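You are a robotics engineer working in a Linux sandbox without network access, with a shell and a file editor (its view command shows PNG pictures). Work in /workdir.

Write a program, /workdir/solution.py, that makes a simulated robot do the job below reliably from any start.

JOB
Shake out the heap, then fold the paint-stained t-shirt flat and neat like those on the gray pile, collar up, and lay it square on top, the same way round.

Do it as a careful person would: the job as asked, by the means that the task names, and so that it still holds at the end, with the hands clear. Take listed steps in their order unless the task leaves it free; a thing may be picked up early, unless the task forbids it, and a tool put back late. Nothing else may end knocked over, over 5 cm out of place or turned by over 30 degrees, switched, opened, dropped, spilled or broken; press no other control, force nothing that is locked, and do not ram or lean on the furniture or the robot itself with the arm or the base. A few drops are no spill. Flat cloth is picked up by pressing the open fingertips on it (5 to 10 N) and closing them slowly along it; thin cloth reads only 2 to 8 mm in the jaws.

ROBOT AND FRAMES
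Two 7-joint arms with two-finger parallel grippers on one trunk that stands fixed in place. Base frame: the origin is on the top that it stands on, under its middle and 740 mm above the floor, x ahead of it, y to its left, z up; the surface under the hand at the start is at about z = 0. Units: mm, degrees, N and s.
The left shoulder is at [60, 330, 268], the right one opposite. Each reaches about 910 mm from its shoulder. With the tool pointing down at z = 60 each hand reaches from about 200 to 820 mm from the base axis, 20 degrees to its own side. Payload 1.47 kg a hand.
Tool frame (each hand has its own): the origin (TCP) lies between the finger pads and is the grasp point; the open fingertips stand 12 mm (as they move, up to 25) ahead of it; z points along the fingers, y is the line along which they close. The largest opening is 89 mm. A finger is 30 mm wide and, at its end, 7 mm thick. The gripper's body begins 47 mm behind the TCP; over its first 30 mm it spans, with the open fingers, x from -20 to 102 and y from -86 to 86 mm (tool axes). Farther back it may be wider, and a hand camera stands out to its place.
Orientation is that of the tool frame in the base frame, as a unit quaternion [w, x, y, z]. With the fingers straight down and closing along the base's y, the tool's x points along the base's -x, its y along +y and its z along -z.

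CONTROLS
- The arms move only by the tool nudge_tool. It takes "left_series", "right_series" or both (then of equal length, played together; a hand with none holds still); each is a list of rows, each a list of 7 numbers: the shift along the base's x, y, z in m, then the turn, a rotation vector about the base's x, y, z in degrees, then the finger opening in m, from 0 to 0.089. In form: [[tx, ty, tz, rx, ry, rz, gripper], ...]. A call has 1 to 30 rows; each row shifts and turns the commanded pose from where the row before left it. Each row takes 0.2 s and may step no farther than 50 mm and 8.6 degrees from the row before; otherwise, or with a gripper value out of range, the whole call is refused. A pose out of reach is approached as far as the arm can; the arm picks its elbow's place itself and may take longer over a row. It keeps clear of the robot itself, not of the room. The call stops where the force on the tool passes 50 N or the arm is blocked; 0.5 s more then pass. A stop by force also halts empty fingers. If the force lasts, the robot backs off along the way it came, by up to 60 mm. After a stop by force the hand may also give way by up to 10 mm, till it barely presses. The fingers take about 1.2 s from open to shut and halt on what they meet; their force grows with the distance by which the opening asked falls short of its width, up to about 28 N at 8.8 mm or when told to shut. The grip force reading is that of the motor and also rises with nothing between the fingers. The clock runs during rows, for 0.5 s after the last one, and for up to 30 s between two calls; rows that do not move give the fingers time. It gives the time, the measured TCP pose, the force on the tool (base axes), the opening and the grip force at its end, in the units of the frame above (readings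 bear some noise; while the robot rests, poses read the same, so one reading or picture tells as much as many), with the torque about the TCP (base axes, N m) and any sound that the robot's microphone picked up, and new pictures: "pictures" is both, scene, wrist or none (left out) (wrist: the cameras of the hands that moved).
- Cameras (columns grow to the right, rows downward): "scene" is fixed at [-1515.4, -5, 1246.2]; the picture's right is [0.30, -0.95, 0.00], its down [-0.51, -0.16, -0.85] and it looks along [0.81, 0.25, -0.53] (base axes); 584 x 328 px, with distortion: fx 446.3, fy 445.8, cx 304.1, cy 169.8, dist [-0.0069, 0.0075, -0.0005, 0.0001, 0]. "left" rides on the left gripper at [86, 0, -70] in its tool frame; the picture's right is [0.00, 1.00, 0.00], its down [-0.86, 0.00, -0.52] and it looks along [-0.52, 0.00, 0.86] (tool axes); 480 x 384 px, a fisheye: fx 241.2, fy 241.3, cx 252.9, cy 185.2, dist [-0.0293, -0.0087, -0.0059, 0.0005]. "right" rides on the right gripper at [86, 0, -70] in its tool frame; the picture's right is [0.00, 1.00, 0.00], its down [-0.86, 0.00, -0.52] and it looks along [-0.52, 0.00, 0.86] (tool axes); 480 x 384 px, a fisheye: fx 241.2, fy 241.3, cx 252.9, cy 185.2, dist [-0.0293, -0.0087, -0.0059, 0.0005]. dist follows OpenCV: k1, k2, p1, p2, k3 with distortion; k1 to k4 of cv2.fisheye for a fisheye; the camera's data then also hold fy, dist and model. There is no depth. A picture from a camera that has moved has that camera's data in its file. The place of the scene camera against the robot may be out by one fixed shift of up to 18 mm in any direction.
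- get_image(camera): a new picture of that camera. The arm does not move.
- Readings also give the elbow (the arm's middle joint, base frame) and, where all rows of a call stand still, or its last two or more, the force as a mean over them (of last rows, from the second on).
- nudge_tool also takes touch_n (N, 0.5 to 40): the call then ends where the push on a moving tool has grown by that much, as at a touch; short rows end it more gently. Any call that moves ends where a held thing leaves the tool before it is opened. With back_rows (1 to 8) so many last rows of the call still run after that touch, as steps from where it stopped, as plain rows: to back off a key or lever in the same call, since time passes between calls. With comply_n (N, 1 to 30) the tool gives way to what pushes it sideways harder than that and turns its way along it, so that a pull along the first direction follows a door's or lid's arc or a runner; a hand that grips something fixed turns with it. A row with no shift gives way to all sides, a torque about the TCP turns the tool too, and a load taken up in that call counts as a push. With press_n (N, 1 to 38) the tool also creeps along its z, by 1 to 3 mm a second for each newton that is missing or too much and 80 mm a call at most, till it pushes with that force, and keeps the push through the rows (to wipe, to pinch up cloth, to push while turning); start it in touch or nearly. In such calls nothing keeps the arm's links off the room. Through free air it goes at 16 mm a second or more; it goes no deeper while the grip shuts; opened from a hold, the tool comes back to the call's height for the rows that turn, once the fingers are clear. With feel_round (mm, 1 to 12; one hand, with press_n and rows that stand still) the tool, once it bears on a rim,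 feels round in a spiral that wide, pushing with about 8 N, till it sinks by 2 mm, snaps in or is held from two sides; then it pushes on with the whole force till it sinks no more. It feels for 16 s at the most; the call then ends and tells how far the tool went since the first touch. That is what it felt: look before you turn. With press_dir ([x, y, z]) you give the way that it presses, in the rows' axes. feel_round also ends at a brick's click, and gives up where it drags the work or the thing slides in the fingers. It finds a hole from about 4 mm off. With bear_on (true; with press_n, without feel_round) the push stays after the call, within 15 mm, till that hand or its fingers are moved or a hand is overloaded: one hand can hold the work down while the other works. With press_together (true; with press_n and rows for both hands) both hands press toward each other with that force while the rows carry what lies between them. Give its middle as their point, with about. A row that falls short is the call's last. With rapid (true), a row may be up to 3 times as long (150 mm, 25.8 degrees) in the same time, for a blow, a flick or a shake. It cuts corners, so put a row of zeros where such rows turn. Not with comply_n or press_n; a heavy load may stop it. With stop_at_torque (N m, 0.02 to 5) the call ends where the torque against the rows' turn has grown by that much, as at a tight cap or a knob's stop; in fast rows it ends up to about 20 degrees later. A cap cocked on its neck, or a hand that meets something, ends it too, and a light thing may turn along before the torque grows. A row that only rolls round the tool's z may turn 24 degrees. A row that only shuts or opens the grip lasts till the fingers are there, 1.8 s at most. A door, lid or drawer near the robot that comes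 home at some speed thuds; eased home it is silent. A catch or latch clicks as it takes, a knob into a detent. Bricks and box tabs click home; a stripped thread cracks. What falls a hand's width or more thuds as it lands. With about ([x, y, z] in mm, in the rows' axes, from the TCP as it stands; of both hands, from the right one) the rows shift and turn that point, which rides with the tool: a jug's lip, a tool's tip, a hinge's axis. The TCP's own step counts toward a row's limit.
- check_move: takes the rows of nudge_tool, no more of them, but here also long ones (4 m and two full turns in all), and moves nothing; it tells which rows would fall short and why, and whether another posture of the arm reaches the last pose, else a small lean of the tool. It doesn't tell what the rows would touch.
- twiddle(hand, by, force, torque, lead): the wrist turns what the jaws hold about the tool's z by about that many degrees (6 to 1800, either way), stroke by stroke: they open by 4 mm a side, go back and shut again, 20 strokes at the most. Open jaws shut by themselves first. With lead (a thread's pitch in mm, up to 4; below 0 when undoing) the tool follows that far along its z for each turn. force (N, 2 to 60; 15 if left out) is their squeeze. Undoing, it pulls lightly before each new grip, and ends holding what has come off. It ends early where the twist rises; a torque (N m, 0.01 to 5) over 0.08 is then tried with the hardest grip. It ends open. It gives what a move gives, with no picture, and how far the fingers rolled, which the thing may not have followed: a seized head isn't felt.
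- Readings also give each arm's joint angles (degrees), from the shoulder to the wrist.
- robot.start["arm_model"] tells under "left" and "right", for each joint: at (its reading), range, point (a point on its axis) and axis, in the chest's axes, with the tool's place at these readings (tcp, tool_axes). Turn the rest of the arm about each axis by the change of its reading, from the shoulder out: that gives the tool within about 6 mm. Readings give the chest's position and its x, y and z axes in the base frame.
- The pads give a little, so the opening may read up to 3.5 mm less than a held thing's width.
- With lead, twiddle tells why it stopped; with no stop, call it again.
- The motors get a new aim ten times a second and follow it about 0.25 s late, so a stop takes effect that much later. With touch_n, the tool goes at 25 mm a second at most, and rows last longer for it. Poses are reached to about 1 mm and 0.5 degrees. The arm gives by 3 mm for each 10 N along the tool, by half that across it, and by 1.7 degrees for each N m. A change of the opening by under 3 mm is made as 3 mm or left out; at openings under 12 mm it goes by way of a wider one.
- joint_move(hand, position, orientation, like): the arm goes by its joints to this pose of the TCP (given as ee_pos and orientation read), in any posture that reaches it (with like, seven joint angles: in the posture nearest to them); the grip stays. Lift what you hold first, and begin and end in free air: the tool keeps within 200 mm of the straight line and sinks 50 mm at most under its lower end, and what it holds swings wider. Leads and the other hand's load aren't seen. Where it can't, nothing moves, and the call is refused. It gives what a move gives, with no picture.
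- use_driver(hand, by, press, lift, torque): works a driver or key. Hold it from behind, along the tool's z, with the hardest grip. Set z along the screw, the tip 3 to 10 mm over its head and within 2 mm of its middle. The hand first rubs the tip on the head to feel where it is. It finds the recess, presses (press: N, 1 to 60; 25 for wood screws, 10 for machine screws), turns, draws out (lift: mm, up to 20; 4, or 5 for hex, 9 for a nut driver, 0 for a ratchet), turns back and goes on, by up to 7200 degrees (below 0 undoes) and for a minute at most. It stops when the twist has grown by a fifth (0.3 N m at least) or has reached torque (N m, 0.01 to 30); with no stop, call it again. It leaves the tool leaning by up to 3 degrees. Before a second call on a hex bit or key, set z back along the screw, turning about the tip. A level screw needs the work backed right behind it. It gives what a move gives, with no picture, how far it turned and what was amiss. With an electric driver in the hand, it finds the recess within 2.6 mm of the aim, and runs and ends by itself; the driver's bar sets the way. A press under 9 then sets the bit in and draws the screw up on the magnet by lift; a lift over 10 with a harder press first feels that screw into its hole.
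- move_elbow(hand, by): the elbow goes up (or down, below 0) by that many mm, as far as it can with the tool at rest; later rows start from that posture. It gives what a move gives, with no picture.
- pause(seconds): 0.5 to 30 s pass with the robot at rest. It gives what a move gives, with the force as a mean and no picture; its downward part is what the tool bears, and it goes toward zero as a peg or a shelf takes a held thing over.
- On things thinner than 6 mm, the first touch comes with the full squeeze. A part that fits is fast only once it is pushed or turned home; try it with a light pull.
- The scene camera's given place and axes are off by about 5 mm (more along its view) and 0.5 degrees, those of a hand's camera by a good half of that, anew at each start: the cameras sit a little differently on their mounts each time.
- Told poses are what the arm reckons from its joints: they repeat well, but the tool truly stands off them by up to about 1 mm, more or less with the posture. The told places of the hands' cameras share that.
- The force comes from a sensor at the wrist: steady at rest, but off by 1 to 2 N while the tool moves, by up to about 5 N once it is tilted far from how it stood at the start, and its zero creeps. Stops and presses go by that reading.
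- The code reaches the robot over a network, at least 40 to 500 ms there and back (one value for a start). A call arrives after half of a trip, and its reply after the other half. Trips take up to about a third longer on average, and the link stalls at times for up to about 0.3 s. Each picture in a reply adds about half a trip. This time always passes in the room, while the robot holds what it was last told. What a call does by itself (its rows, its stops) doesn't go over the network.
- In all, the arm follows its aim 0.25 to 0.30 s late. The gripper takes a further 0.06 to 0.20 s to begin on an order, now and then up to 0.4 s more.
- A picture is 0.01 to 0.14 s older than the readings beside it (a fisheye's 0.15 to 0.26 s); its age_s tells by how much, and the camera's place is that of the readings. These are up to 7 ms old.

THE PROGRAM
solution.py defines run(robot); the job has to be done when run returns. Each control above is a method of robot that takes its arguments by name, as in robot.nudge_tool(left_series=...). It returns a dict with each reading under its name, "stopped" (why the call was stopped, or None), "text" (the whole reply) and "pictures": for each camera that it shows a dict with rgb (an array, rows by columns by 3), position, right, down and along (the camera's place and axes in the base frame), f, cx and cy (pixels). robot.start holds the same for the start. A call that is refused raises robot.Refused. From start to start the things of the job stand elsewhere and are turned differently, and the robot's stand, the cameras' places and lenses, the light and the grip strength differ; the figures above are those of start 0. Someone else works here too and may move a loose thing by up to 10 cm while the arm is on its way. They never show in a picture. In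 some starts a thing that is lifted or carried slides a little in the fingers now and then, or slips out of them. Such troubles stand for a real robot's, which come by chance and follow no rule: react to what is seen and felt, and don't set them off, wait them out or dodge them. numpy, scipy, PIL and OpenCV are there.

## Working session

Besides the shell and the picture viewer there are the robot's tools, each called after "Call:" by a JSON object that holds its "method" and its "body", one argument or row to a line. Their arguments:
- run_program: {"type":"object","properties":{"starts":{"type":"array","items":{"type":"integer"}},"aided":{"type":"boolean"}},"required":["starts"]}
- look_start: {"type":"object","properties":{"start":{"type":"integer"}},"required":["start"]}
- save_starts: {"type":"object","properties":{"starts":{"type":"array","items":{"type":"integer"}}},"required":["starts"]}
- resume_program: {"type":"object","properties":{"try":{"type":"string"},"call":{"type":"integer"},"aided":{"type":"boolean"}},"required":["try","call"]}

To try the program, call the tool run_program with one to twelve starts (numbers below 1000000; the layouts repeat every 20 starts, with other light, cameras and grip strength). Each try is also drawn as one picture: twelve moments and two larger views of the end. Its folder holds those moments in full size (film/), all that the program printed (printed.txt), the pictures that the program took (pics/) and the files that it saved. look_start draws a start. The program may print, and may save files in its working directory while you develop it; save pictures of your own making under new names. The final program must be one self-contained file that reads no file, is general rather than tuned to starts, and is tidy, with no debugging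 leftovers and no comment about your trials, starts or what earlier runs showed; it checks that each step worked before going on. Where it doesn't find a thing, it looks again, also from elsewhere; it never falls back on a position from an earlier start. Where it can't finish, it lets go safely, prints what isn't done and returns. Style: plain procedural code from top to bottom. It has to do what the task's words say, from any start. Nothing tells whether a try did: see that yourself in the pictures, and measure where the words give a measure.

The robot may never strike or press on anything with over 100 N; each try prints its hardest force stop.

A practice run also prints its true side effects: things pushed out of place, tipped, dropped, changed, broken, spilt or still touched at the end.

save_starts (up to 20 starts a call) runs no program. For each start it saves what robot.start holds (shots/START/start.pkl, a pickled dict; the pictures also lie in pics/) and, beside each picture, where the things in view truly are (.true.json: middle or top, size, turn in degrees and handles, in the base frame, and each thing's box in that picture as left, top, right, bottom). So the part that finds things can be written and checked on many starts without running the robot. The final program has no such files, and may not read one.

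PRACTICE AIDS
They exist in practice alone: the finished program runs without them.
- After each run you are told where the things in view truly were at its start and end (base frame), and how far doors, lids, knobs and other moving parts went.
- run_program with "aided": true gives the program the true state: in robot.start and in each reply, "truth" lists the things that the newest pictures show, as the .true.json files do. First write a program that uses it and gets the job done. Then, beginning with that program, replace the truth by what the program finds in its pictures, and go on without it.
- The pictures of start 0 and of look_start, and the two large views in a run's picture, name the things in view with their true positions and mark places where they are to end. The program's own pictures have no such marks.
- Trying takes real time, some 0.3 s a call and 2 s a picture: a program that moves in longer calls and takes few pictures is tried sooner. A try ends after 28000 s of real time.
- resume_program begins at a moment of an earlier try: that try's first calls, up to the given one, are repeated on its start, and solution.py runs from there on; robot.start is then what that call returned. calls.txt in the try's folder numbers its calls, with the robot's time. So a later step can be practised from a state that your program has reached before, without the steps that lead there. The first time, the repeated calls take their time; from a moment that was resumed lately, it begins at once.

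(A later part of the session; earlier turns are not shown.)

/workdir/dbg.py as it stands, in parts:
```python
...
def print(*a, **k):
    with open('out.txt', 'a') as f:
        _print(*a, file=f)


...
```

```bash
cd /workdir; cat arm.py
```

```text
# ---------------------------------------------------------------- keeping the elbows off the wall and the mast

def cross(a, b):
    return a[..., [1, 2, 0]] * b[..., [2, 0, 1]] - a[..., [2, 0, 1]] * b[..., [1, 2, 0]]


def chain(hand, q):
    """Tool place and axes, and each joint's point and axis, at the joint angles q (one posture or several)."""
    model = S['arms'][hand]
    angles, spin = np.radians(q - model['at'])[..., None, None], cross(np.eye(3), model['axis'][:, None])
    owns = np.eye(3) + np.sin(angles) * spin + (1 - np.cos(angles)) * (spin @ spin)
    turn, place, points, axes = np.eye(3), model['point'][0] + S['chest'] + 0 * q[..., :3], [], []
    for k, link in enumerate(np.diff([*model['point'], model['tcp']], axis=0)):
        turn = turn @ owns[..., k, :, :]
        points.append(place)
        axes.append(turn @ model['axis'][k])
        place = place + turn @ link
    return place, turn @ model['tool_axes'].T, np.stack(points, -2), np.stack(axes, -2)


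def follow(hand, postures, goal, aim, swing=0.0):
    """One step of least joint motion toward a tool pose, as the arm takes it; swing moves the elbow aside meanwhile."""
    place, turn, points, axes = chain(hand, postures)
    error = np.hstack([goal - place, 150 * cross(turn.transpose(0, 2, 1), aim.T).sum(1)])
    error *= np.minimum(1, 60 / (np.linalg.norm(error, axis=1, keepdims=True) + 1e-9))
    effects = np.concatenate([cross(axes, place[:, None] - points), 300 * axes], 2)
    change = np.degrees(effects @ np.linalg.solve(effects.transpose(0, 2, 1) @ effects + 200 * np.eye(6), error[..., None]))[..., 0]
    if np.any(swing):
        idle = np.linalg.svd(effects)[0][..., -1]
        drift = (idle[:, :3, None] * cross(axes[:, :3], points[:, 3:4] - points[:, :3])).sum(1)
        change += idle * (swing * np.sign((drift * cross(points[:, 4] - points[:, 0], points[:, 3] - points[:, 0])).sum(1)))[:, None]
    return np.clip(postures + change, *S['arms'][hand]['range'].T), points, axes


def clearance(hand, postures, points, axes):
    """How far elbow, forearm and wrist stay from the wall, the mast and the other arm's side, and the rolling joints from their stops."""
    elbow, wrist = points[:, 3], points[:, 4]
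    bulge = elbow + 115 * SIDE[hand] * axes[:, 3]
    beads = np.array([bulge, bulge + 0.4 * (wrist - bulge), elbow, (elbow + wrist) / 2, wrist])
    along = (MAST[1] - MAST[0]) / np.linalg.norm(MAST[1] - MAST[0])
    room = np.minimum(beads[..., 1] - WALL, np.linalg.norm(cross(beads - MAST[0], along), axis=2) - 30) - np.array([[20], [30], [55], [55], [80]])
    own_side = SIDE[hand] * elbow[:, 1] - np.clip(0.5 * SIDE[hand] * wrist[:, 1] - 60, -100, 100)
    return np.minimum.reduce([room.min(0), own_side, 2 * (S['arms'][hand]['range'][::2, 1] - np.abs(postures[:, ::2])).min(1)])


def change_posture(hand, like):
    """Move the joints toward that posture, the tool ending where it is."""
    place, turn = S['aim'][hand]
    try:
        S['reply'] = S['robot'].joint_move(hand=hand, position=place.tolist(), orientation=np.roll(turn.as_quat(), 1).tolist(), like=like.tolist())
        dbg_keep(S['reply'])  #D
    except S['robot'].Refused:
        print('   REFUSED', traceback.format_exc()[-200:])  #D
        return False
    return True


def unwind(hand):
    """The shoulder creeps round as the arm works; turn it back when the hand stands high and empty."""
    plain, leeway = (20, 35) if hand == 'left' else (3, 18)
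    pose, excess = S['pose'][hand], joints(hand)[0] - plain
    if 450 < pose[2] < 570 and pose[6] > 80 and abs(excess) > leeway:
        print('   unwind', hand, joints(hand), end=' ')  #D
        change_posture(hand, joints(hand) + excess * np.array([-1, 0, 1, 0, 0, 0, 0]))
        print(joints(hand))  #D


def keep_clear(hand, poses, least):
    """Swing the elbow aside if these poses would bring the arm near something; False if no posture leaves the least room."""
    poses = np.array(poses)
    way = np.r_[0, np.cumsum(np.maximum(np.linalg.norm(np.diff(poses[:, :3], axis=0), axis=1), 4 * np.linalg.norm(np.diff(poses[:, 3:6], axis=0), axis=1)) + 1e-3)]
    fine = np.array([np.interp(np.linspace(0, way[-1], int(way[-1] / 22) + 2), way, column) for column in poses.T]).T
    goals, aims = tcp_of(fine), turn_of(fine).as_matrix()
    swings, own = np.arange(-30, 31), 30
    postures = np.tile(joints(hand), (len(swings), 1))
    for share in [0.3] * 12 + [0]:
        postures, points, axes = follow(hand, postures, goals[0], aims[0], share * swings)
    ahead, gaps, heights, now = postures, np.inf, points[:, 3, 2], clearance(hand, postures, points, axes)
    for goal, aim in zip([*goals[1:], goals[-1]], [*aims[1:], aims[-1]]):
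        last, (ahead, points, axes) = ahead, follow(hand, ahead, goal, aim)
        gaps = np.minimum(gaps, clearance(hand, last, points, axes))
    gaps = minimum_filter1d(gaps, 3)
    if gaps[own] > 10:
        return True
    scores, steady = np.full(len(swings), -np.inf), {}
    for k, swing in enumerate(swings):
        passed = np.linspace(own, k, abs(swing) + 1).astype(int)
        rises = np.diff(heights[passed])
        steady[k] = (rises > 1.2).all() or (rises < -1.2).all()
        if (steady[k] or poses[0, 2] > 110) and now[passed].min() > min(now[own], 8) - 3:
            scores[k] = min(gaps[k], 28) - 0.15 * abs(postures[k, 0]) - 0.2 * abs(swing) - 3 * (swing != 0)
    best = scores.argmax()
    if gaps[best] < 10: print('   TIGHT', hand, np.round(gaps[[own, best]]), np.round(poses[0]), np.round(poses[-1]))  #D
    if gaps[best] < least or best == own:
        return gaps[best] >= least
    print('   swivel', hand, swings[best], np.round(gaps[[own, best]]), 'elbow' if steady[best] else 'joint', 'j1', round(postures[best, 0]))  #D
    if not steady[best]:
        return change_posture(hand, postures[best])
    S['reply'] = S['robot'].move_elbow(hand=hand, by=float(heights[best] - heights[own]))
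    dbg_keep(S['reply'])  #D
    return True


# ---------------------------------------------------------------- moving

def at(place=None, heading=None, lean=None, grip=None, z=None, rows=1):
    """A waypoint. What is left out stays, but at a new place the hand stands upright if it can."""
    x, y, height = (None,) * 3 if place is None else (*place, None)[:3]
    if lean is None:
        lean = (None, None) if place is None else (0, 0)
    return np.array([x, y, height if z is None else z, heading, *lean, grip], float), rows


def poses_along(paths, step):
    """The pose after each row for hands that go through their waypoints side by side."""
    poses = {hand: [S['pose'][hand]] for hand in paths}
    for k in range(max(map(len, paths.values()))):
        goals, rows = {}, 1
        for hand, path in paths.items():
            (given, least), here = path[k] if k < len(path) else at(), poses[hand][-1]
            goal = goals[hand] = np.where(np.isnan(given), here, given)
            if not np.isnan(given[:6]).all():
                goal[:3] -= (goal[:3] - SHOULDER[hand]) * max(0, 1 - REACH / np.linalg.norm(goal[:3] - SHOULDER[hand]))
                goal[3] = np.clip(goal[3], handy(hand, goal) - 160, handy(hand, goal) + 160)
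                goal[4:6] = lean_for(hand, goal[:3], goal[4:6])
            rows = max(rows, least, int(np.ceil(max(np.linalg.norm(goal[:3] - here[:3]) / step, np.linalg.norm(goal[3:6] - here[3:6]) / 14))))
        for hand in paths:
            poses[hand] += list(np.linspace(poses[hand][-1], goals[hand], rows + 1)[1:])
    return poses


def row_to(hand, pose):
    place, turn = S['aim'][hand]
    shift, spin = tcp_of(pose) - place, (turn_of(pose) * turn.inv()).as_rotvec(degrees=True)
    shift *= min(1, 149.5 / (np.linalg.norm(shift) + 1e-9))
    spin *= min(1, 25.6 / (np.linalg.norm(spin) + 1e-9))
    if np.linalg.norm(shift) < 0.02 and np.linalg.norm(spin) < 0.01:
        shift, spin = np.zeros(3), np.zeros(3)
    S['pose'][hand], S['aim'][hand] = pose.copy(), (place + shift, Rot.from_rotvec(spin, degrees=True) * turn)
    return [*map(float, shift / 1000), *map(float, spin), float(np.clip(pose[6], 0, 89)) / 1000]


def play(poses):
    """Send the rows to these poses, in parts if they are many or need more than one posture."""
    rows = len(next(iter(poses.values()))) - 1
    if rows > 30 or not all(keep_clear(hand, poses[hand], 8 if rows > 4 else -10) for hand in poses):
        if rows <= 4:
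            raise Trouble('an arm has no room')
        play({hand: part[:rows // 2 + 1] for hand, part in poses.items()})
        play({hand: part[rows // 2:] for hand, part in poses.items()})
        return
    series = {hand + '_series': [row_to(hand, pose) for pose in part[1:]] for hand, part in poses.items()}
    try:
        reply = S['reply'] = S['robot'].nudge_tool(rapid=True, **series)
        astray = reply['stopped'] or 'out of reach' in reply['text']
    except S['robot'].Refused:
        print('   REFUSED', traceback.format_exc()[-200:])  #D
        reply = S['reply'] = S['robot'].pause(seconds=0.5)
        astray = True
    dbg_keep(reply)  #D
    if astray:
        dbg_off()  #D
        for hand, part in poses.items():
            S['pose'][hand][6] = 0 if width(hand) < 15 and 0 in (part[0][6], part[-1][6]) else width(hand)
            take_readings(hand)
        if reply['stopped'] or any(np.linalg.norm((S['pose'][hand] - part[-1])[[0, 1, 2, 6]]) > 12 for hand, part in poses.items()):
            raise Trouble(reply['stopped'] or 'a hand fell short')


def move(paths, step=80.0):
    """Take the hands through their waypoints, at most step mm in a row."""
    for hand in paths:
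        unwind(hand)
    play(poses_along(paths, step))


def move_holding(paths, step=80.0):
    move(paths, step)
    if not all(holds(hand) for hand in paths):
        raise Trouble('the shirt slipped out')


def both(*pairs):
    """Paths for both hands from (left, right) pairs of waypoints."""
    return {hand: [pair[k] for pair in pairs] for k, hand in enumerate(HANDS)}


def shake(hands, stroke, times):
    paths = {}
    for hand in hands:
        place, lean = S['pose'][hand][:3], S['pose'][hand][4:6]
        paths[hand] = [at(place + stroke, lean=lean), at(), at(place, lean=lean), at()] * times + [at()]
    move_holding(paths, 145)


def fingers_at(point, level, heading, lean, opening):
    """A waypoint at which the fingers' lowest edge is at that level."""
    axes = turn_of([0, 0, 0, heading, *lean]).as_matrix()
    return at((*point, level + 13 * abs(axes[2, 0]) + (opening / 2 + 3) * abs(axes[2, 1])), heading, lean, opening)


def pinch_path(hand, point, heading, opening=60.0, level=0.0, outward=(0, 0), lean=(0, 0), above=120.0):
    """Press the open fingertips on the cloth and close them along it. With outward, the inner finger stays at the point."""
    lean = lean_for(hand, (*point, level + 5), lean)

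    def fingers(gap, height=0.0):
        return fingers_at(point + np.multiply(outward, gap / 2), level + height, heading, lean, gap)
    return [fingers(opening, h) for h in (above, 30, 8, 0, 0)] + [fingers(gap) for gap in (*np.linspace(opening, 16, 6)[1:], 0)]


def pinch(paths):
    """Follow these pinch paths; the fingers shut in a call of its own, which gives them time."""
    move({hand: path[:-1] for hand, path in paths.items()})
    move({hand: [path[-1], at()] for hand, path in paths.items()})
    dbg_log('   shut')  #D


def release_path(hand, level, away):
    """Let go of an edge that has been set down, and leave upward and along away, so that it falls that way."""
    place, heading, lean = S['pose'][hand][:2], S['pose'][hand][3], S['pose'][hand][4:6]
    steps = (6, 0, 12), (12, 0, 24), (18, 0, 36), (18, 0, 36), (40, 14, 36), (60, 110, 36)
    return [fingers_at(place + shift * np.asarray(away), level + rise, heading, lean, gap) for shift, rise, gap in steps]
```

```bash
cd /workdir; cat lib.py; cat see.py fit.py; cat dbg.py
```

```text
"""Shake out the t-shirt, fold it and lay it on the pile.

A pose is [x, y, z of the fingertips, heading of the hand camera's side, lean toward x, lean toward y, grip].
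A fit is the place of the flat shirt: [x, y of the hem's middle, bearing from hem to collar].
"""
import cv2
import numpy as np
from scipy.ndimage import minimum_filter1d
from scipy.optimize import least_squares
from scipy.spatial.transform import Rotation as Rot
from scipy.stats import theilslopes

HANDS = ('left', 'right')
OTHER = {'left': 'right', 'right': 'left'}
SIDE = {'left': 1.0, 'right': -1.0}
SHOULDER = {hand: np.array([60.0, 330 * SIDE[hand], 268]) for hand in HANDS}
REACH = 914.0
WALL = -500.0
MAST = np.array([[48.0, 0, 0], [-190, 0, 830]])
LEANS = np.array(sorted(((x, y) for x in np.arange(-100, 101, 2.5) for y in np.arange(-100, 101, 2.5)), key=np.linalg.norm))
S = {}


class Trouble(Exception):
    """A step did not work."""


# ---------------------------------------------------------------- poses

def unit(degrees):
    return np.array([np.cos(np.radians(degrees)), np.sin(np.radians(degrees))])


def bearing(vector):
    return float(np.degrees(np.arctan2(vector[1], vector[0])))


def wrap(degrees, period=360.0):
    return (degrees + period / 2) % period - period / 2


def handy(hand, place):
    """The heading at which the wrist is in the middle of its range."""
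    return bearing(np.asarray(place[:2]) - SHOULDER[hand][:2])


def tip(opening):
    """How far the fingertips stand ahead of the TCP."""
    return np.interp(opening, [0, 30, 50, 70, 89], [25, 24.5, 22, 18, 12])


def turn_of(pose):
    heading, x, y = np.asarray(pose, float).T[3:6]
    return Rot.from_rotvec(np.array([y, -x, 0 * x]).T, degrees=True) * Rot.from_rotvec(180 * np.array([*unit(heading / 2), 0 * x]).T, degrees=True)


def tcp_of(pose):
    return pose[..., :3] - turn_of(pose).apply([0, 0, 1]) * tip(pose[..., 6:])


def lean_for(hand, place, wanted=(0, 0)):
    """The lean nearest to the wanted one at which the arm is neither stretched nor cramped."""
    leans = LEANS + wanted
    size = np.radians(np.linalg.norm(leans, axis=1, keepdims=True))
    axes = np.hstack([np.radians(leans) * np.sinc(size / np.pi), -np.cos(size)])
    wrist = np.asarray(place) - SHOULDER[hand] - 272 * axes
    aside = wrist - axes * (wrist * axes).sum(1, keepdims=True)
    wrist -= 76 * aside / (np.linalg.norm(aside, axis=1, keepdims=True) + 1e-9)
    span, out = np.linalg.norm(wrist, axis=1), wrist[:, :2] @ unit(handy(hand, place))
    amiss = np.maximum.reduce([span - np.interp(place[2], [60, 200], [615, 575]), 235 - span, 120 - out - (hand == 'left') * np.clip(place[2] - 400, 0, 200)])
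    return leans[np.argmax(amiss <= max(0, amiss.min() + 4))]


def measured(hand):
    w, x, y, z = S['reply'][hand + '_orientation']
    return np.array(S['reply'][hand + '_ee_pos'], float), Rot.from_quat([x, y, z, w])


def joints(hand):
    return np.array(S['reply'][hand + '_joint angles'], float)


def width(hand):
    return S['reply'][hand + '_gripper_width']


def holds(hand):
    return S['pose'][hand][6] == 0 and width(hand) > 0.8


def take_readings(hand):
    """Let the measured pose be the commanded one."""
    place, turn = S['aim'][hand] = measured(hand)
    pose, z = S['pose'][hand], turn.apply([0, 0, 1])
    lean = np.degrees(np.arccos(np.clip(-z[2], -1, 1))) * unit(bearing(z))
    heading = bearing((Rot.from_rotvec([-lean[1], lean[0], 0], degrees=True) * turn).apply([1, 0, 0]))
    pose[:6] = [*place + tip(pose[6]) * z, pose[3] + wrap(heading - pose[3]), *lean]


def begin(robot):
    S.update(robot=robot, reply=robot.start, pose={}, aim={}, chest=np.array(robot.start['chest position'], float))
    S['arms'] = {h: {k: np.array(v, float) for k, v in robot.start['arm_model'][h].items()} for h in HANDS}
    for hand in HANDS:
        S['arms'][hand]['axis'] /= np.linalg.norm(S['arms'][hand]['axis'], axis=1, keepdims=True)
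        heading = handy(hand, measured(hand)[0]) + SIDE[hand] * joints(hand)[6]
        S['pose'][hand] = np.array([0, 0, 0, heading, 0, 0, 0 if width(hand) < 20 else width(hand)], float)
        take_readings(hand)
    dbg_begin(robot)  #D


# ---------------------------------------------------------------- seeing

CELL = 2.0
PILE_TOP = 48.0
FAR, NEAR, LEFT, RIGHT = 700.0, 60.0, 780.0, -520.0
GX, GY = np.meshgrid(np.arange(FAR, NEAR, -CELL), np.arange(LEFT, RIGHT, -CELL), indexing='ij')
TABLE = (GX < 668) & (GY > -484) & (GY < 738) & ~((GX < 250) & (GY > 605))


def cell_of(points):
    points = np.asarray(points, float)
    return np.stack([(LEFT - points[..., 1]) / CELL, (FAR - points[..., 0]) / CELL], -1)


def place_of(cells):
    cells = np.asarray(cells, float)
    return np.stack([FAR - cells[..., 1] * CELL, LEFT - cells[..., 0] * CELL], -1)


def disc(radius):
    size = 2 * int(round(radius / CELL)) + 1
    return cv2.getStructuringElement(cv2.MORPH_ELLIPSE, (size, size))


def morph(mask, how, radius):
    return cv2.morphologyEx(mask.astype(np.uint8), how, disc(radius)) > 0


def polygon(points):
    mask = np.zeros(GX.shape, np.uint8)
    cv2.fillPoly(mask, [np.round(cell_of(points) * 8).astype(np.int32)], 1, shift=3)
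    return mask > 0


def project(pic, points):
    """Pixels of points in a fisheye picture, and their angles from its axis."""
    d = (points - np.array(pic['position'])) @ np.array([pic['right'], pic['down'], pic['along']]).T
    across = np.hypot(d[..., 0], d[..., 1]) + 1e-9
    angle = np.arctan2(across, d[..., 2])
    scale = angle * np.polyval(list(pic['dist'])[::-1] + [1], np.minimum(angle, 1.3) ** 2) / across
    return pic['f'] * scale * d[..., 0] + pic['cx'], pic['fy'] * scale * d[..., 1] + pic['cy'], angle


def robot_pixels(pic, hand):
    """Where the robot itself may show in the picture of that hand's camera."""
    mask = np.zeros(pic['rgb'].shape[:2], np.uint8)
    mask[312:] = 1
    place, turned = measured(hand)
    half = width(hand) / 2
    for side in (-1, 1):
        corners = [(x, side * y, z) for x in (-17, 17) for y, z in ((half - 3, tip(2 * half) + 3), (half + 10, tip(2 * half) + 3), (half - 3, -45), (half + 22, -20), (half + 48, -45))]
        u, v, _ = project(pic, place + turned.apply(corners))
        cv2.fillConvexPoly(mask, cv2.convexHull(np.c_[u, v].astype(np.int32)), 1)
    mask = cv2.dilate(mask, np.ones((7, 7), np.uint8))
    limbs = [((40, 0, 0), (30, 0, 100), 55), (*MAST, 30)]
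    for h in HANDS:
        tcp, turn, points, axes = chain(h, joints(h))
        limbs += [(points[0] * [1, 1, 0], points[0], 72), (points[0], points[3], 95)]
        if h != hand:
            body = tcp - 85 * turn[:, 2] + 30 * turn[:, 0]
            limbs += [(points[3], points[4], 125), (points[4], body, 95), (body, tcp - 15 * turn[:, 2], 45 + width(h) / 2)]
    for a, b, radius in limbs:
        beads = np.linspace(a, b, 12)
        for u, v, angle, distance in zip(*project(pic, beads), np.linalg.norm(beads - pic['position'], axis=1)):
            if angle < 1.5 and distance > radius:
                cv2.circle(mask, (int(u), int(v)), int(pic['f'] * np.arcsin(radius / distance) * 1.1), 1, -1)
    return mask


def top_view(pic, z=0.0):
    """The picture as a map of the level z, and where that map is good."""
    u, v, angle = project(pic, np.dstack([GX, GY, np.full_like(GX, z)]))
    u, v = u.astype(np.float32), v.astype(np.float32)
    image = cv2.remap(pic['rgb'].astype(np.float32), u, v, cv2.INTER_LINEAR)
    hidden = cv2.remap(pic['robot'], u, v, cv2.INTER_NEAREST, borderValue=1) > 0
    return image, ~hidden & (angle < 0.97) & (v > 2)


def not_wood(image, seen):
    """What lacks the table's brown."""
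    tone = np.log(cv2.GaussianBlur(image, (0, 0), 1.0) + 4)
    brown = 0.5 * tone[..., 0] + tone[..., 1] - 1.5 * tone[..., 2]
    values = brown[seen & TABLE]
    wood = np.median(values[values > np.percentile(values, 96) - 0.15])
    return (brown < wood - 0.22) & seen & TABLE


def pieces(mask, least):
    """The connected parts of at least that area (mm2), holes filled, largest first."""
    contours = [c for c in cv2.findContours(mask.astype(np.uint8), cv2.RETR_EXTERNAL, cv2.CHAIN_APPROX_NONE)[0] if cv2.contourArea(c) * CELL ** 2 >= least]
    return [cv2.drawContours(np.zeros(GX.shape, np.uint8), [c], -1, 1, -1) > 0 for c in sorted(contours, key=cv2.contourArea, reverse=True)]


def shot(hand):
    reply = S['robot'].get_image(camera=hand)
    dbg_keep(reply)  #D
    pic = reply['pictures'][hand]
    pic['robot'] = robot_pixels(pic, hand)
    return pic


def points_of(mask):
    return np.c_[GX[mask], GY[mask]]


def box_corners(box):
    """Corners of a box [x, y, bearing, length, width]."""
    return box[:2] + np.array([[1, 1], [1, -1], [-1, -1], [-1, 1]]) * box[3:] / 2 @ np.array([unit(box[2]), unit(box[2] + 90)])


def find_pile(pic):
    """The box round the pile's top, its bearing pointing away from the robot."""
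    view, seen = top_view(pic, PILE_TOP)
    for piece in pieces(morph(not_wood(view, seen), cv2.MORPH_OPEN, 36), 70000):
        corners = cv2.boxPoints(cv2.minAreaRect(points_of(piece).astype(np.float32))).astype(float)
        short, long = sorted([corners[1] - corners[0], corners[2] - corners[1]], key=np.linalg.norm)
        box = np.array([*corners.mean(0), wrap(bearing(long), 180), np.linalg.norm(long), np.linalg.norm(short)])
        if 320 < box[3] < 420 and 250 < box[4] < 330:
            return box
    return None


def pile_shadow(pic, margin=12):
    """The part of the table's map that the pile covers or hides."""
    eye = np.array(pic['position'])
    corners = box_corners(S['pile'])
    spread = np.vstack([corners, eye[:2] + (corners - eye[:2]) * eye[2] / (eye[2] - PILE_TOP)])
    return morph(polygon(cv2.convexHull(spread.astype(np.float32))[:, 0]), cv2.MORPH_DILATE, margin)


def see_shirt(pics, z=3.0):
    """Maps of the shirt on the table from these pictures: image, cloth, and where the answer is known."""
    image, gray, known = np.zeros(GX.shape + (3,), np.float32), np.zeros(GX.shape, bool), np.zeros(GX.shape, bool)
    slant = np.full(GX.shape, np.inf)
    for pic in pics:
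        view, seen = top_view(pic, z)
        x, y, height = pic['position']
        mine, other = np.hypot(GX - x, GY - y) / height, not_wood(view, seen)
        free = seen & TABLE & ~pile_shadow(pic)
        if (other & free).sum() > 500:
            view *= 150 / np.median(view[other & free], 0)
        new = free & (mine < slant)
        image[new | (seen & ~known)], gray[new], slant[new] = view[new | (seen & ~known)], other[new], mine[new]
        known |= new
    spots = S['spots'] & known
    known &= ~spots
    share = cv2.GaussianBlur((gray & known).astype(np.float32), (0, 0), 6) / (cv2.GaussianBlur(known.astype(np.float32), (0, 0), 6) + 1e-6)
    found = pieces(morph(gray & (known | (spots & (share > 0.5))), cv2.MORPH_OPEN, 4), 2500)
    found = [f for f in found if morph(f, cv2.MORPH_ERODE, 14).any()]
    cloth = np.any(found, 0) if found else np.zeros(GX.shape, bool)
    return dict(image=image, cloth=cloth, known=known)


def look(hands=HANDS, z=3.0):
    return see_shirt([shot(hand) for hand in hands], z)


def ribs(view, zone, least=60):
    """The bearing of the knit's ribs, which run from hem to collar; None where the cloth is too crumpled to show them."""
    inside = morph(view['cloth'] & zone, cv2.MORPH_ERODE, 10).astype(np.float32)
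    tone = np.log(view['image'].sum(2) + 12)
    fine = np.clip(tone - cv2.GaussianBlur(tone, (0, 0), 2.5), -0.02, 0.02) * cv2.GaussianBlur(inside, (0, 0), 2)
    power = cv2.GaussianBlur(np.fft.fftshift(np.abs(np.fft.fft2(fine, (768, 768))) ** 2).astype(np.float32), (0, 0), 2)
    across, waves = unit(np.arange(180.0)), 768 * CELL / np.arange(10, 16, 0.2)
    polar = cv2.remap(power, np.float32(384 + np.outer(across[0], waves)), np.float32(384 - np.outer(across[1], waves)), cv2.INTER_LINEAR)
    strength = (polar / (np.median(polar, 0) + 1e-9)).max(1)
    print('   ribs', strength.argmax(), round(float(strength.max())))  #D
    return float(strength.argmax()) if strength.max() > least else None


# ---------------------------------------------------------------- the shirt's pattern

HALF = [(0, 0), (238, 0), (241, 408), (286, 392), (375, 517), (207, 622), (95, 659), (74, 682), (45, 671), (0, 667)]
OUTLINE = np.array(HALF + [(-u, v) for u, v in HALF[-2:0:-1]], float)


def on_shirt(fit, points):
    """Table places of points (across, from the hem up) of the shirt's pattern; across grows to the right of its axis."""
    points = np.asarray(points, float)
    return fit[:2] + points[..., :1] * unit(fit[2] - 90) + points[..., 1:] * unit(fit[2])


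def in_pattern(fit, points):
    return (np.asarray(points, float) - fit[:2]) @ np.array([unit(fit[2] - 90), unit(fit[2])]).T


def gaps_to(outline, points):
    """Distances of points from a closed outline."""
    edges = np.roll(outline, -1, 0) - outline
    offsets = points[:, None] - outline
    share = np.clip((offsets * edges).sum(2) / (edges ** 2).sum(1), 0, 1)
    return np.linalg.norm(offsets - share[..., None] * edges, axis=2).min(1)


def rim_of(view, zone):
    """Points of the cloth's rim that are well inside the zone."""
    cells = np.vstack([c[:, 0] for c in cv2.findContours(view['cloth'].astype(np.uint8), cv2.RETR_EXTERNAL, cv2.CHAIN_APPROX_NONE)[0]])
    return place_of(cells[morph(zone, cv2.MORPH_ERODE, 4)[cells[:, 1], cells[:, 0]]])


def fit_shirt(view, zone, angles=range(0, 360, 4)):
    """Where the flat pattern matches the cloth in the zone: [x, y of the hem's middle, axis], and the area amiss."""
    zone = zone & view['known']
    votes = cv2.resize(((2.0 * view['cloth'] - 1) * zone).astype(np.float32), None, fx=0.25, fy=0.25, interpolation=cv2.INTER_AREA)
    votes, best = np.pad(votes, 80), (-np.inf,)
    for angle in angles:
        shape = on_shirt(np.array([0, 0, angle]), OUTLINE - [0, 330])
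        stamp = cv2.fillPoly(np.zeros((105, 105), np.uint8), [np.round((52 - shape[:, ::-1] / (4 * CELL)) * 8).astype(np.int32)], 1, shift=3)
        _, score, _, corner = cv2.minMaxLoc(cv2.matchTemplate(votes, stamp.astype(np.float32), cv2.TM_CCORR))
        best = max(best, (score, angle, corner))
    fit = np.r_[place_of((np.array(best[2]) - 28) * 4 + 1.5) - 330 * unit(best[1]), best[1]]
    rim = rim_of(view, zone)[::3]
    if len(rim) > 10:
        fit = least_squares(lambda f: gaps_to(OUTLINE, in_pattern(f, rim)), fit, loss='cauchy', f_scale=5, x_scale=[1, 1, 0.2], max_nfev=25).x
    pattern = polygon(on_shirt(fit, OUTLINE))
    amiss = zone & ((view['cloth'] & ~morph(pattern, cv2.MORPH_DILATE, 14)) | (~view['cloth'] & morph(pattern, cv2.MORPH_ERODE, 14)))
    return fit, amiss.sum() * CELL ** 2


def stains(view):
    """The area of paint on the cloth's upper side."""
    inside = morph(view['cloth'], cv2.MORPH_ERODE, 16)
    tone = np.log(cv2.GaussianBlur(view['image'], (0, 0), 1.0) + 4)
    hue = tone - tone.mean(2, keepdims=True)
    return (morph(inside & (np.linalg.norm(hue - np.median(hue[inside], 0), axis=2) > 0.13), cv2.MORPH_OPEN, 2)).sum() * CELL ** 2




import time, json, traceback
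WALL_CAP = 6000
_print = print


def print(*a, **k):
    with open('out.txt', 'a') as f:
        _print(*a, file=f)


def dbg_begin(robot):
    S.update(t0=time.time(), calls=-1)
    dbg_keep(robot.start)


def dbg_log(tag=''):
    r = S['reply']
    print('%s #%d t=%.1f wall=%.0f' % (tag, S['calls'], r['t'], time.time() - S['t0']), *[
        '| %s %s w=%.1f ff=%.0f F=%s' % (h[0], np.round(S['pose'][h][:3]).astype(int).tolist(), width(h), r[h + '_finger_force'], np.round(r[h + '_wrist_force'], 1).tolist()) for h in HANDS])


class Enough(Exception):
    pass


def dbg_keep(reply):
    if time.time() - S['t0'] > WALL_CAP:
        raise Enough()
    S['calls'] += 1
    with open('log.jsonl', 'a') as f:
        f.write(json.dumps(dict({k: v for k, v in reply.items() if k != 'pictures'}, call=S['calls'], shots=list(reply.get('pictures') or []), pose={h: S['pose'][h].tolist() for h in HANDS}), default=str) + '\n')
    for t in reply.get('truth', []):
        if 'paint' in t['name'] and reply.get('pictures'):
            new = np.array(t['own_corners'] + [t['neck']], float)
            if 'shown' not in S or np.abs(new - S['shown']).max() > 4:
                a, b, c = new[:3, :2]
                print('   truth #%d' % S['calls'], np.round(new).astype(int).tolist(), 'open', t['lies_open'], 'top', t['top_z'], 'up' if (b - a)[0] * (c - b)[1] > (b - a)[1] * (c - b)[0] else 'down')
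            S['truth'], S['shown'] = t, new


def dbg_off():
    dbg_log('   OFF')
    print([l for l in S['reply']['text'].split('\n') if 'reach' in l or 'stop' in l])


def dbg_after(square):
    print('ACCEPTED' if square else 'REJECTED')
    pile = S['pile']
    for u in (-85, 0, 85):
        p = on_shirt(pile[:3], (u, pile[3] / 2 - 26))
        move({'left': [at((*p, 130), pile[2], grip=60), at(z=PILE_TOP + 25), at(z=PILE_TOP + 7), at(rows=2)]})
        dbg_log('pat')
        move({'left': [at(z=130)]})
    move({'left': [at(z=200)] + over_pile()})
    after = shot('left')
    dbg_draw(dict(image=top_view(after, PILE_TOP + 10)[0], cloth=np.zeros(GX.shape, bool)), 'end')
    return True


def dbg_scene():
    dbg_keep(S['robot'].get_image(camera='scene'))


def dbg_draw(view, name, marks=(), lines=()):
    im = np.clip(view['image'] * 1.25, 0, 255).astype(np.uint8)
    cv2.drawContours(im, cv2.findContours(view['cloth'].astype(np.uint8), cv2.RETR_EXTERNAL, cv2.CHAIN_APPROX_NONE)[0], -1, (0, 255, 0), 1)
    for p in marks:
        cv2.circle(im, tuple(int(v) for v in cell_of(p[:2])), 4, (255, 0, 0), -1)
    for l in lines:
        cv2.polylines(im, [np.round(cell_of(l)).astype(np.int32)], True, (255, 255, 0), 1)
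    if 'truth' in S:
        for p, t in zip(S['truth']['own_corners'] + [S['truth']['neck']], 'HHSSN'):
            cv2.putText(im, t, tuple(int(v) for v in cell_of(p[:2]) + [-4, 4]), 0, 0.4, (0, 0, 255) if p[2] < 60 else (0, 255, 255), 1)
    cv2.imwrite('d%03d_%s.png' % (S['calls'], name), im[:, :, ::-1])


job_run = run


def run(robot):
    try:
        job_run(robot)
    except Enough:
        print('TIME CAP')
    except Exception:
        print(traceback.format_exc())
    _print(open('out.txt').read()[-300:])
```

```bash
cd /workdir; python sm.py runs/027_start100 runs/027_start112 2>&1 | cut -c1-200 | head -230
```

```text
===== runs/027_start100
p#11@15:l7.6 p#18@37:r4.0 D536 p#26@58:l6.8 G671(1.9) rb138/397 Tl0(far608) p#38@81:l3.6 G693(2.7) rb179/138 Tl1(far608) p#53@104:r5.6 G737(1.3) rb48/110 Tl0(far470) p#66@126:l4.0 G454(1.8) HELD [ 292
  FLAT [ 295. -465. 85.] 23100.0 stains 1056.0  
 !!A step failed: the shirt does not lie flat
 p#94@167:l3.6 p#101@187:r0.0 p#105@197:r1.2 
 !!A step failed: stopped in row 12 (right hand): the held thing left the tool; the commanded pose is now the mea
 TIGHT ['right hand out of reach, approached as far as the arm can: row 5 (row 5: joint 6 at its end (1 is at the shoulder); short by 36.0 mm and 10.0 degrees)', 'stops so far: 3'] 
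 !!A step failed: a hand fell short
 ['right hand out of reach, approached as far as the arm can: row 9 (row 9: joint 6 at its end (1 is at the shoulder); short by 36.0 mm and 1.0 degrees)', 'stops so far: 3'] TIGHT TIGHT TIGHT TIGHT TI
 !!A step failed: a hand fell short
 ['right hand out of reach, approached as far as the arm can: row 7 (row 7: joint 5, 6 at its end (1 is at the shoulder); short by 29.0 mm and 0.0 degrees)', 'stops so far: 6'] TIGHT TIGHT TIGHT TIGHT
 !!A step failed: a hand fell short
 ['right hand out of reach, approached as far as the arm can: row 7 (row 7: joint 5, 6 at its end (1 is at the shoulder); short by 29.0 mm and 0.0 degrees)', 'stops so far: 8'] TIGHT TIGHT ['right han
 !!A step failed: a hand fell short
 ['right hand out of reach, approached as far as the arm can: row 7 (row 7: joint 5, 6 at its end (1 is at the shoulder); short by 29.0 mm and 0.0 degrees)', 'stops so far: 9'] TIGHT TIGHT ['right han
 !!A step failed: a hand fell short
 TIGHT ['right hand out of reach, approached as far as the arm can: row 2 (row 2: joint 5, 6 at its end (1 is at the shoulder); short by 5.0 mm and 0.0 degrees)', 'stops so far: 9'] ['right hand out o
 !!A step failed: a hand fell short
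 ['right hand out of reach, approached as far as the arm can: row 7 (row 7: joint 5, 6 at its end (1 is at the shoulder); short by 28.0 mm and 0.0 degrees)', 'stops so far: 10'] TIGHT TIGHT ['right ha
===== runs/027_start112
p#10@16:l22.4 p#14@32:l7.3 p#21@55:r4.5 D520 p#29@75:l6.3 G647(2.8) rb0/0 Tt0(far370) p#43@105:r3.5 D464 p#51@126:l8.8 G605(1.7) rb0/0 Tt0(far418) p#64@159:r5.9 D570 p#72@185:l6.3 G708(2.1) rb142/225 
  FLAT [ 287. -463. 84.] 7348.0 stains 0.0  hem top 0.0 616 0.0 p#132@304:l3.8/r3.5 G504(1.5) rb93/256 
  FLAT [ 326. -485. 92.] 7712.0 stains 1416.0  hem top 44.0 643 41.0 p#147@341:l4.5/r3.5 G632(1.9) rb97/641 
  FLAT [ 368. -417. 98.] 0.0 stains 0.0  hem top -3.0 650 0.0 p#165@375:l4.5/r3.5 G608(2.2) TIGHT 
 !!A step failed: stopped in row 5 (right hand): the arm was blocked (forearm on something outside); the commande
 p#191@424:l4.5 p#198@448:r8.0
```

```bash
cd /workdir; grep -n "" runs/027_start100/out.txt | sed -n '60,135p' | cut -c1-230; python - <<'E'
import json,numpy as np
L=[json.loads(l) for l in open('runs/027_start100/log.jsonl')]
for r in L[84:125]:
    print(r['call'],round(r['t']),np.round(r['pose']['right']).astype(int).tolist(),np.round(r['right_joint angles']).astype(int).tolist(),np.round(r['right_elbow']).astype(int).tolist(),r['right_gripper_width'],(r.get('stopped') or '')[:60],r['shots'])
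E
```

```text
60:['stopped in row 12 (right hand): the held thing left the tool; the commanded pose is now the measured one']
61:A step failed: stopped in row 12 (right hand): the held thing left the tool; the commanded pose is now the measured one
62:   truth #107 [[309, 160, 31], [285, 195, 2], [439, 52, 1], [308, 194, 1], [392, 173, 8]] open 0.14 top 118.0 down
63:   TIGHT right [-119.    0.] [425. 151. 821.  35.  63.  70.   0.] [ 430. -270.  480.    0.   12.    0.   89.]
64:   swivel right 30 [-103.   14.] elbow j1 -6
65:   OFF #111 t=208.5 wall=3039 | l [430, 130, 480] w=76.4 ff=0 F=[-0.2, 1.1, -0.7] | r [430, -270, 480] w=76.4 ff=0 F=[-0.1, 0.4, 0.2]
66:['stops so far: 1', 'stopped in row 5 (right hand): the arm was blocked (upper arm on something outside); the commanded pose is now the measured one']
67:   swivel right 23 [-0. 29.] elbow j1 -1
68:   OFF #114 t=212.8 wall=3045 | l [430, 130, 480] w=71.2 ff=0 F=[0.3, 0.0, -0.2] | r [430, -270, 480] w=71.6 ff=0 F=[-0.4, 0.2, 0.3]
69:['stops so far: 2', 'stopped in row 5 (right hand): the arm was blocked (upper arm on something outside); the commanded pose is now the measured one']
70:   OFF #116 t=215.8 wall=3050 | l [430, 130, 480] w=65.2 ff=0 F=[-0.2, -0.1, -0.1] | r [430, -270, 480] w=65.6 ff=0 F=[-0.4, 0.2, 0.4]
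71:['stops so far: 3', 'stopped in row 4 (right hand): the arm was blocked (upper arm on something outside); the commanded pose is now the measured one']
72:   OFF #117 t=218.0 wall=3053 | l [400, 330, 490] w=88.4 ff=0 F=[-0.1, 0.0, -0.4] | r [400, -100, 490] w=88.8 ff=0 F=[-0.4, 0.2, 0.1]
73:['right hand out of reach, approached as far as the arm can: row 5 (row 5: joint 6 at its end (1 is at the shoulder); short by 36.0 mm and 10.0 degrees)', 'stops so far: 3']
74:A step failed: a hand fell short
75:   truth #118 [[306, 163, 26], [285, 195, 2], [439, 52, 1], [308, 194, 1], [392, 173, 7]] open 0.14 top 118.0 down
76:   swivel right 5 [ 0. 36.] joint j1 -6
77:   OFF #121 t=223.0 wall=3061 | l [430, 130, 480] w=88.8 ff=0 F=[0.0, -0.3, -0.3] | r [430, -270, 480] w=88.8 ff=0 F=[-0.2, 0.1, 0.2]
78:['right hand out of reach, approached as far as the arm can: row 9 (row 9: joint 6 at its end (1 is at the shoulder); short by 36.0 mm and 1.0 degrees)', 'stops so far: 3']
79:   unwind right [ -27.6   10.    54.    66.9  167.4  -94.7 -157.8]
80:[  -4.6    7.3   23.7   66.5  174.   -94.1 -163.1]
81:   swivel right 18 [ 1. 28.] joint j1 -39
82:   unwind right [ -27.8   10.2   54.5   66.8  167.1  -94.8 -157.6]
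83:[  -5.3    7.4   24.6   66.6  173.8  -94.1 -162.9]
84:   TIGHT right [0. 0.] [ 425. -243.  456.    1.   13.    1.   89.] [ 430. -270.  480.    0.   12.    0.   89.]
85:   TIGHT right [0. 0.] [ 425. -243.  456.    1.   13.    1.   89.] [ 425. -243.  352.    1.   13.    1.   60.]
86:   swivel right 2 [ 0. 10.] joint j1 -77
87:   OFF #128 t=232.1 wall=3073 | l [430, 130, 480] w=78.8 ff=0 F=[-1.4, 0.0, 6.5] | r [430, -270, 480] w=79.6 ff=0 F=[-0.2, -0.1, 0.4]
88:['stops so far: 4', 'stopped in row 3 (right hand): the arm was blocked; the commanded pose is now the measured one']
89:   swivel right -5 [-2. 15.] joint j1 -81
90:   TIGHT right [-0.  8.] [ 425. -243.  319.    0.   13.    1.   80.] [ 430. -270.  480.    0.   12.    0.   89.]
91:   swivel right -4 [-0. 14.] joint j1 -82
92:   OFF #132 t=236.3 wall=3079 | l [431, 129, 300] w=60.0 ff=0 F=[0.2, -0.3, -0.8] | r [425, -243, 300] w=59.6 ff=0 F=[-0.3, 0.0, 0.0]
93:['stops so far: 6', 'stopped in row 3 (right hand): the arm was blocked (forearm on something outside); the commanded pose is now the measured one']
94:   TIGHT right [-2.  4.] [ 425. -243.  313.    1.   13.    1.   60.] [ 400. -100.  490.    0.   12.    0.   89.]
95:   TIGHT right [-2.  4.] [ 425. -243.  313.    1.   13.    1.   60.] [ 413. -171.  401.    0.   12.    0.   74.]
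96:   swivel right -2 [-2.  4.] elbow j1 -76
97:   OFF #135 t=240.5 wall=3085 | l [400, 330, 490] w=82.0 ff=0 F=[0.0, -0.1, -0.5] | r [400, -100, 490] w=81.6 ff=0 F=[-0.2, 0.1, 0.0]
98:['right hand out of reach, approached as far as the arm can: row 1 (row 1: joint 6 at its end (1 is at the shoulder); short by 17.0 mm and 0.0 degrees)', 'stops so far: 6']
99:A step failed: a hand fell short
100:   swivel right 11 [ 5. 34.] joint j1 -19
101:   OFF #139 t=245.3 wall=3092 | l [430, 130, 480] w=88.4 ff=0 F=[-0.2, 0.0, -0.2] | r [430, -270, 480] w=88.8 ff=0 F=[-0.2, 0.3, 0.0]
102:['right hand out of reach, approached as far as the arm can: row 7 (row 7: joint 5, 6 at its end (1 is at the shoulder); short by 29.0 mm and 0.0 degrees)', 'stops so far: 6']
103:   swivel right 20 [ 0. 29.] joint j1 -40
104:   TIGHT right [0. 0.] [ 427. -254.  456.    0.   12.    0.   89.] [ 430. -270.  480.    0.   12.    0.   89.]
105:   TIGHT right [0. 0.] [ 427. -254.  456.    0.   12.    0.   89.] [ 427. -254.  352.    0.   12.    0.   60.]
106:   TIGHT right [0. 9.] [ 427. -254.  352.    0.   12.    0.   60.] [ 430. -270.  480.    0.   12.    0.   89.]
107:   swivel right 2 [0. 9.] joint j1 -77
108:   OFF #144 t=251.6 wall=3101 | l [430, 130, 480] w=79.6 ff=0 F=[-0.6, 0.1, 3.2] | r [430, -270, 480] w=79.6 ff=0 F=[-0.3, 0.2, 0.1]
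109:['stops so far: 7', 'stopped in row 3 (right hand): the arm was blocked (forearm on something outside); the commanded pose is now the measured one']
110:   swivel right -5 [-4. 15.] joint j1 -82
111:   TIGHT right [-2. 10.] [ 425. -256.  323.   -0.   12.   -0.   80.] [ 430. -270.  480.    0.   12.    0.   89.]
112:   swivel right -3 [-2. 10.] elbow j1 -80
113:   OFF #148 t=256.3 wall=3107 | l [430, 130, 480] w=69.2 ff=0 F=[-0.1, 0.0, -0.3] | r [430, -270, 480] w=69.6 ff=0 F=[-0.2, 0.0, 0.1]
114:['stops so far: 8', 'stopped in row 4 (right hand): the arm was blocked (forearm on something outside); the commanded pose is now the measured one']
115:   TIGHT right [2. 6.] [ 425. -255.  322.   -0.   12.   -0.   70.] [ 400. -100.  490.    0.   12.    0.   89.]
116:   TIGHT right [2. 6.] [ 425. -255.  322.   -0.   12.   -0.   70.] [ 412. -177.  406.   -0.   12.   -0.   79.]
117:   swivel right -1 [2. 6.] elbow j1 -77
118:   OFF #151 t=259.5 wall=3113 | l [400, 330, 490] w=84.4 ff=0 F=[-0.1, 0.3, -0.4] | r [400, -100, 490] w=83.6 ff=0 F=[-0.2, -0.1, -0.2]
119:['right hand out of reach, approached as far as the arm can: row 1 (row 1: joint 6 at its end (1 is at the shoulder); short by 18.0 mm and 0.0 degrees)', 'stops so far: 8']
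120:A step failed: a hand fell short
121:   swivel right 13 [ 3. 31.] joint j1 -19
122:   OFF #155 t=263.4 wall=3120 | l [430, 130, 480] w=88.8 ff=0 F=[0.3, -0.4, -0.5] | r [430, -270, 480] w=88.8 ff=0 F=[-0.3, -0.1, 0.1]
123:['right hand out of reach, approached as far as the arm can: row 7 (row 7: joint 5, 6 at its end (1 is at the shoulder); short by 29.0 mm and 0.0 degrees)', 'stops so far: 8']
124:   swivel right 25 [ 0. 30.] joint j1 -39
125:   TIGHT right [0. 0.] [ 427. -255.  456.    0.   12.    0.   89.] [ 430. -270.  480.    0.   12.    0.   89.]
126:   TIGHT right [0. 0.] [ 427. -255.  456.    0.   12.    0.   89.] [ 427. -255.  352.    0.   12.    0.   60.]
127:   OFF #158 t=266.5 wall=3124 | l [430, 129, 360] w=60.0 ff=0 F=[-0.1, -0.1, -0.4] | r [427, -255, 352] w=60.0 ff=0 F=[-0.1, 0.1, 0.1]
128:['right hand out of reach, approached as far as the arm can: row 2 (row 2: joint 5, 6 at its end (1 is at the shoulder); short by 4.0 mm and 0.0 degrees)', 'stops so far: 8']
129:   swivel right 20 [ 0. 28.] joint j1 -40
130:   TIGHT right [0. 0.] [ 428. -255.  451.   -0.   13.    0.   60.] [ 430. -270.  480.    0.   12.    0.   89.]
131:   TIGHT right [0. 0.] [ 428. -255.  451.   -0.   13.    0.   60.] [ 428. -255.  350.   -0.   13.    0.   60.]
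132:   TIGHT right [1. 8.] [ 428. -255.  350.   -0.   13.    0.   60.] [ 430. -270.  480.    0.   12.    0.   89.]
133:   swivel right 1 [1. 8.] joint j1 -79
134:   OFF #163 t=272.7 wall=3133 | l [430, 130, 480] w=79.2 ff=0 F=[0.2, 0.0, 2.6] | r [430, -270, 480] w=79.2 ff=0 F=[-0.4, 0.6, 0.8]
135:['stops so far: 9', 'stopped in row 3 (right hand): the arm was blocked; the commanded pose is now the measured one']
84 155 [430, -270, 480, 0, 12, 0, 89] [2, -23, 5, 99, 1, 92, 8] [-7, -328, 558] 88.4  []
85 157 [400, -100, 490, 0, 12, 0, 89] [8, -15, 24, 88, 0, 95, 31] [27, -313, 563] 88.4  []Traceback (most recent call last):
  File "<stdin>", line 4, in <module>
KeyError: 't'
```

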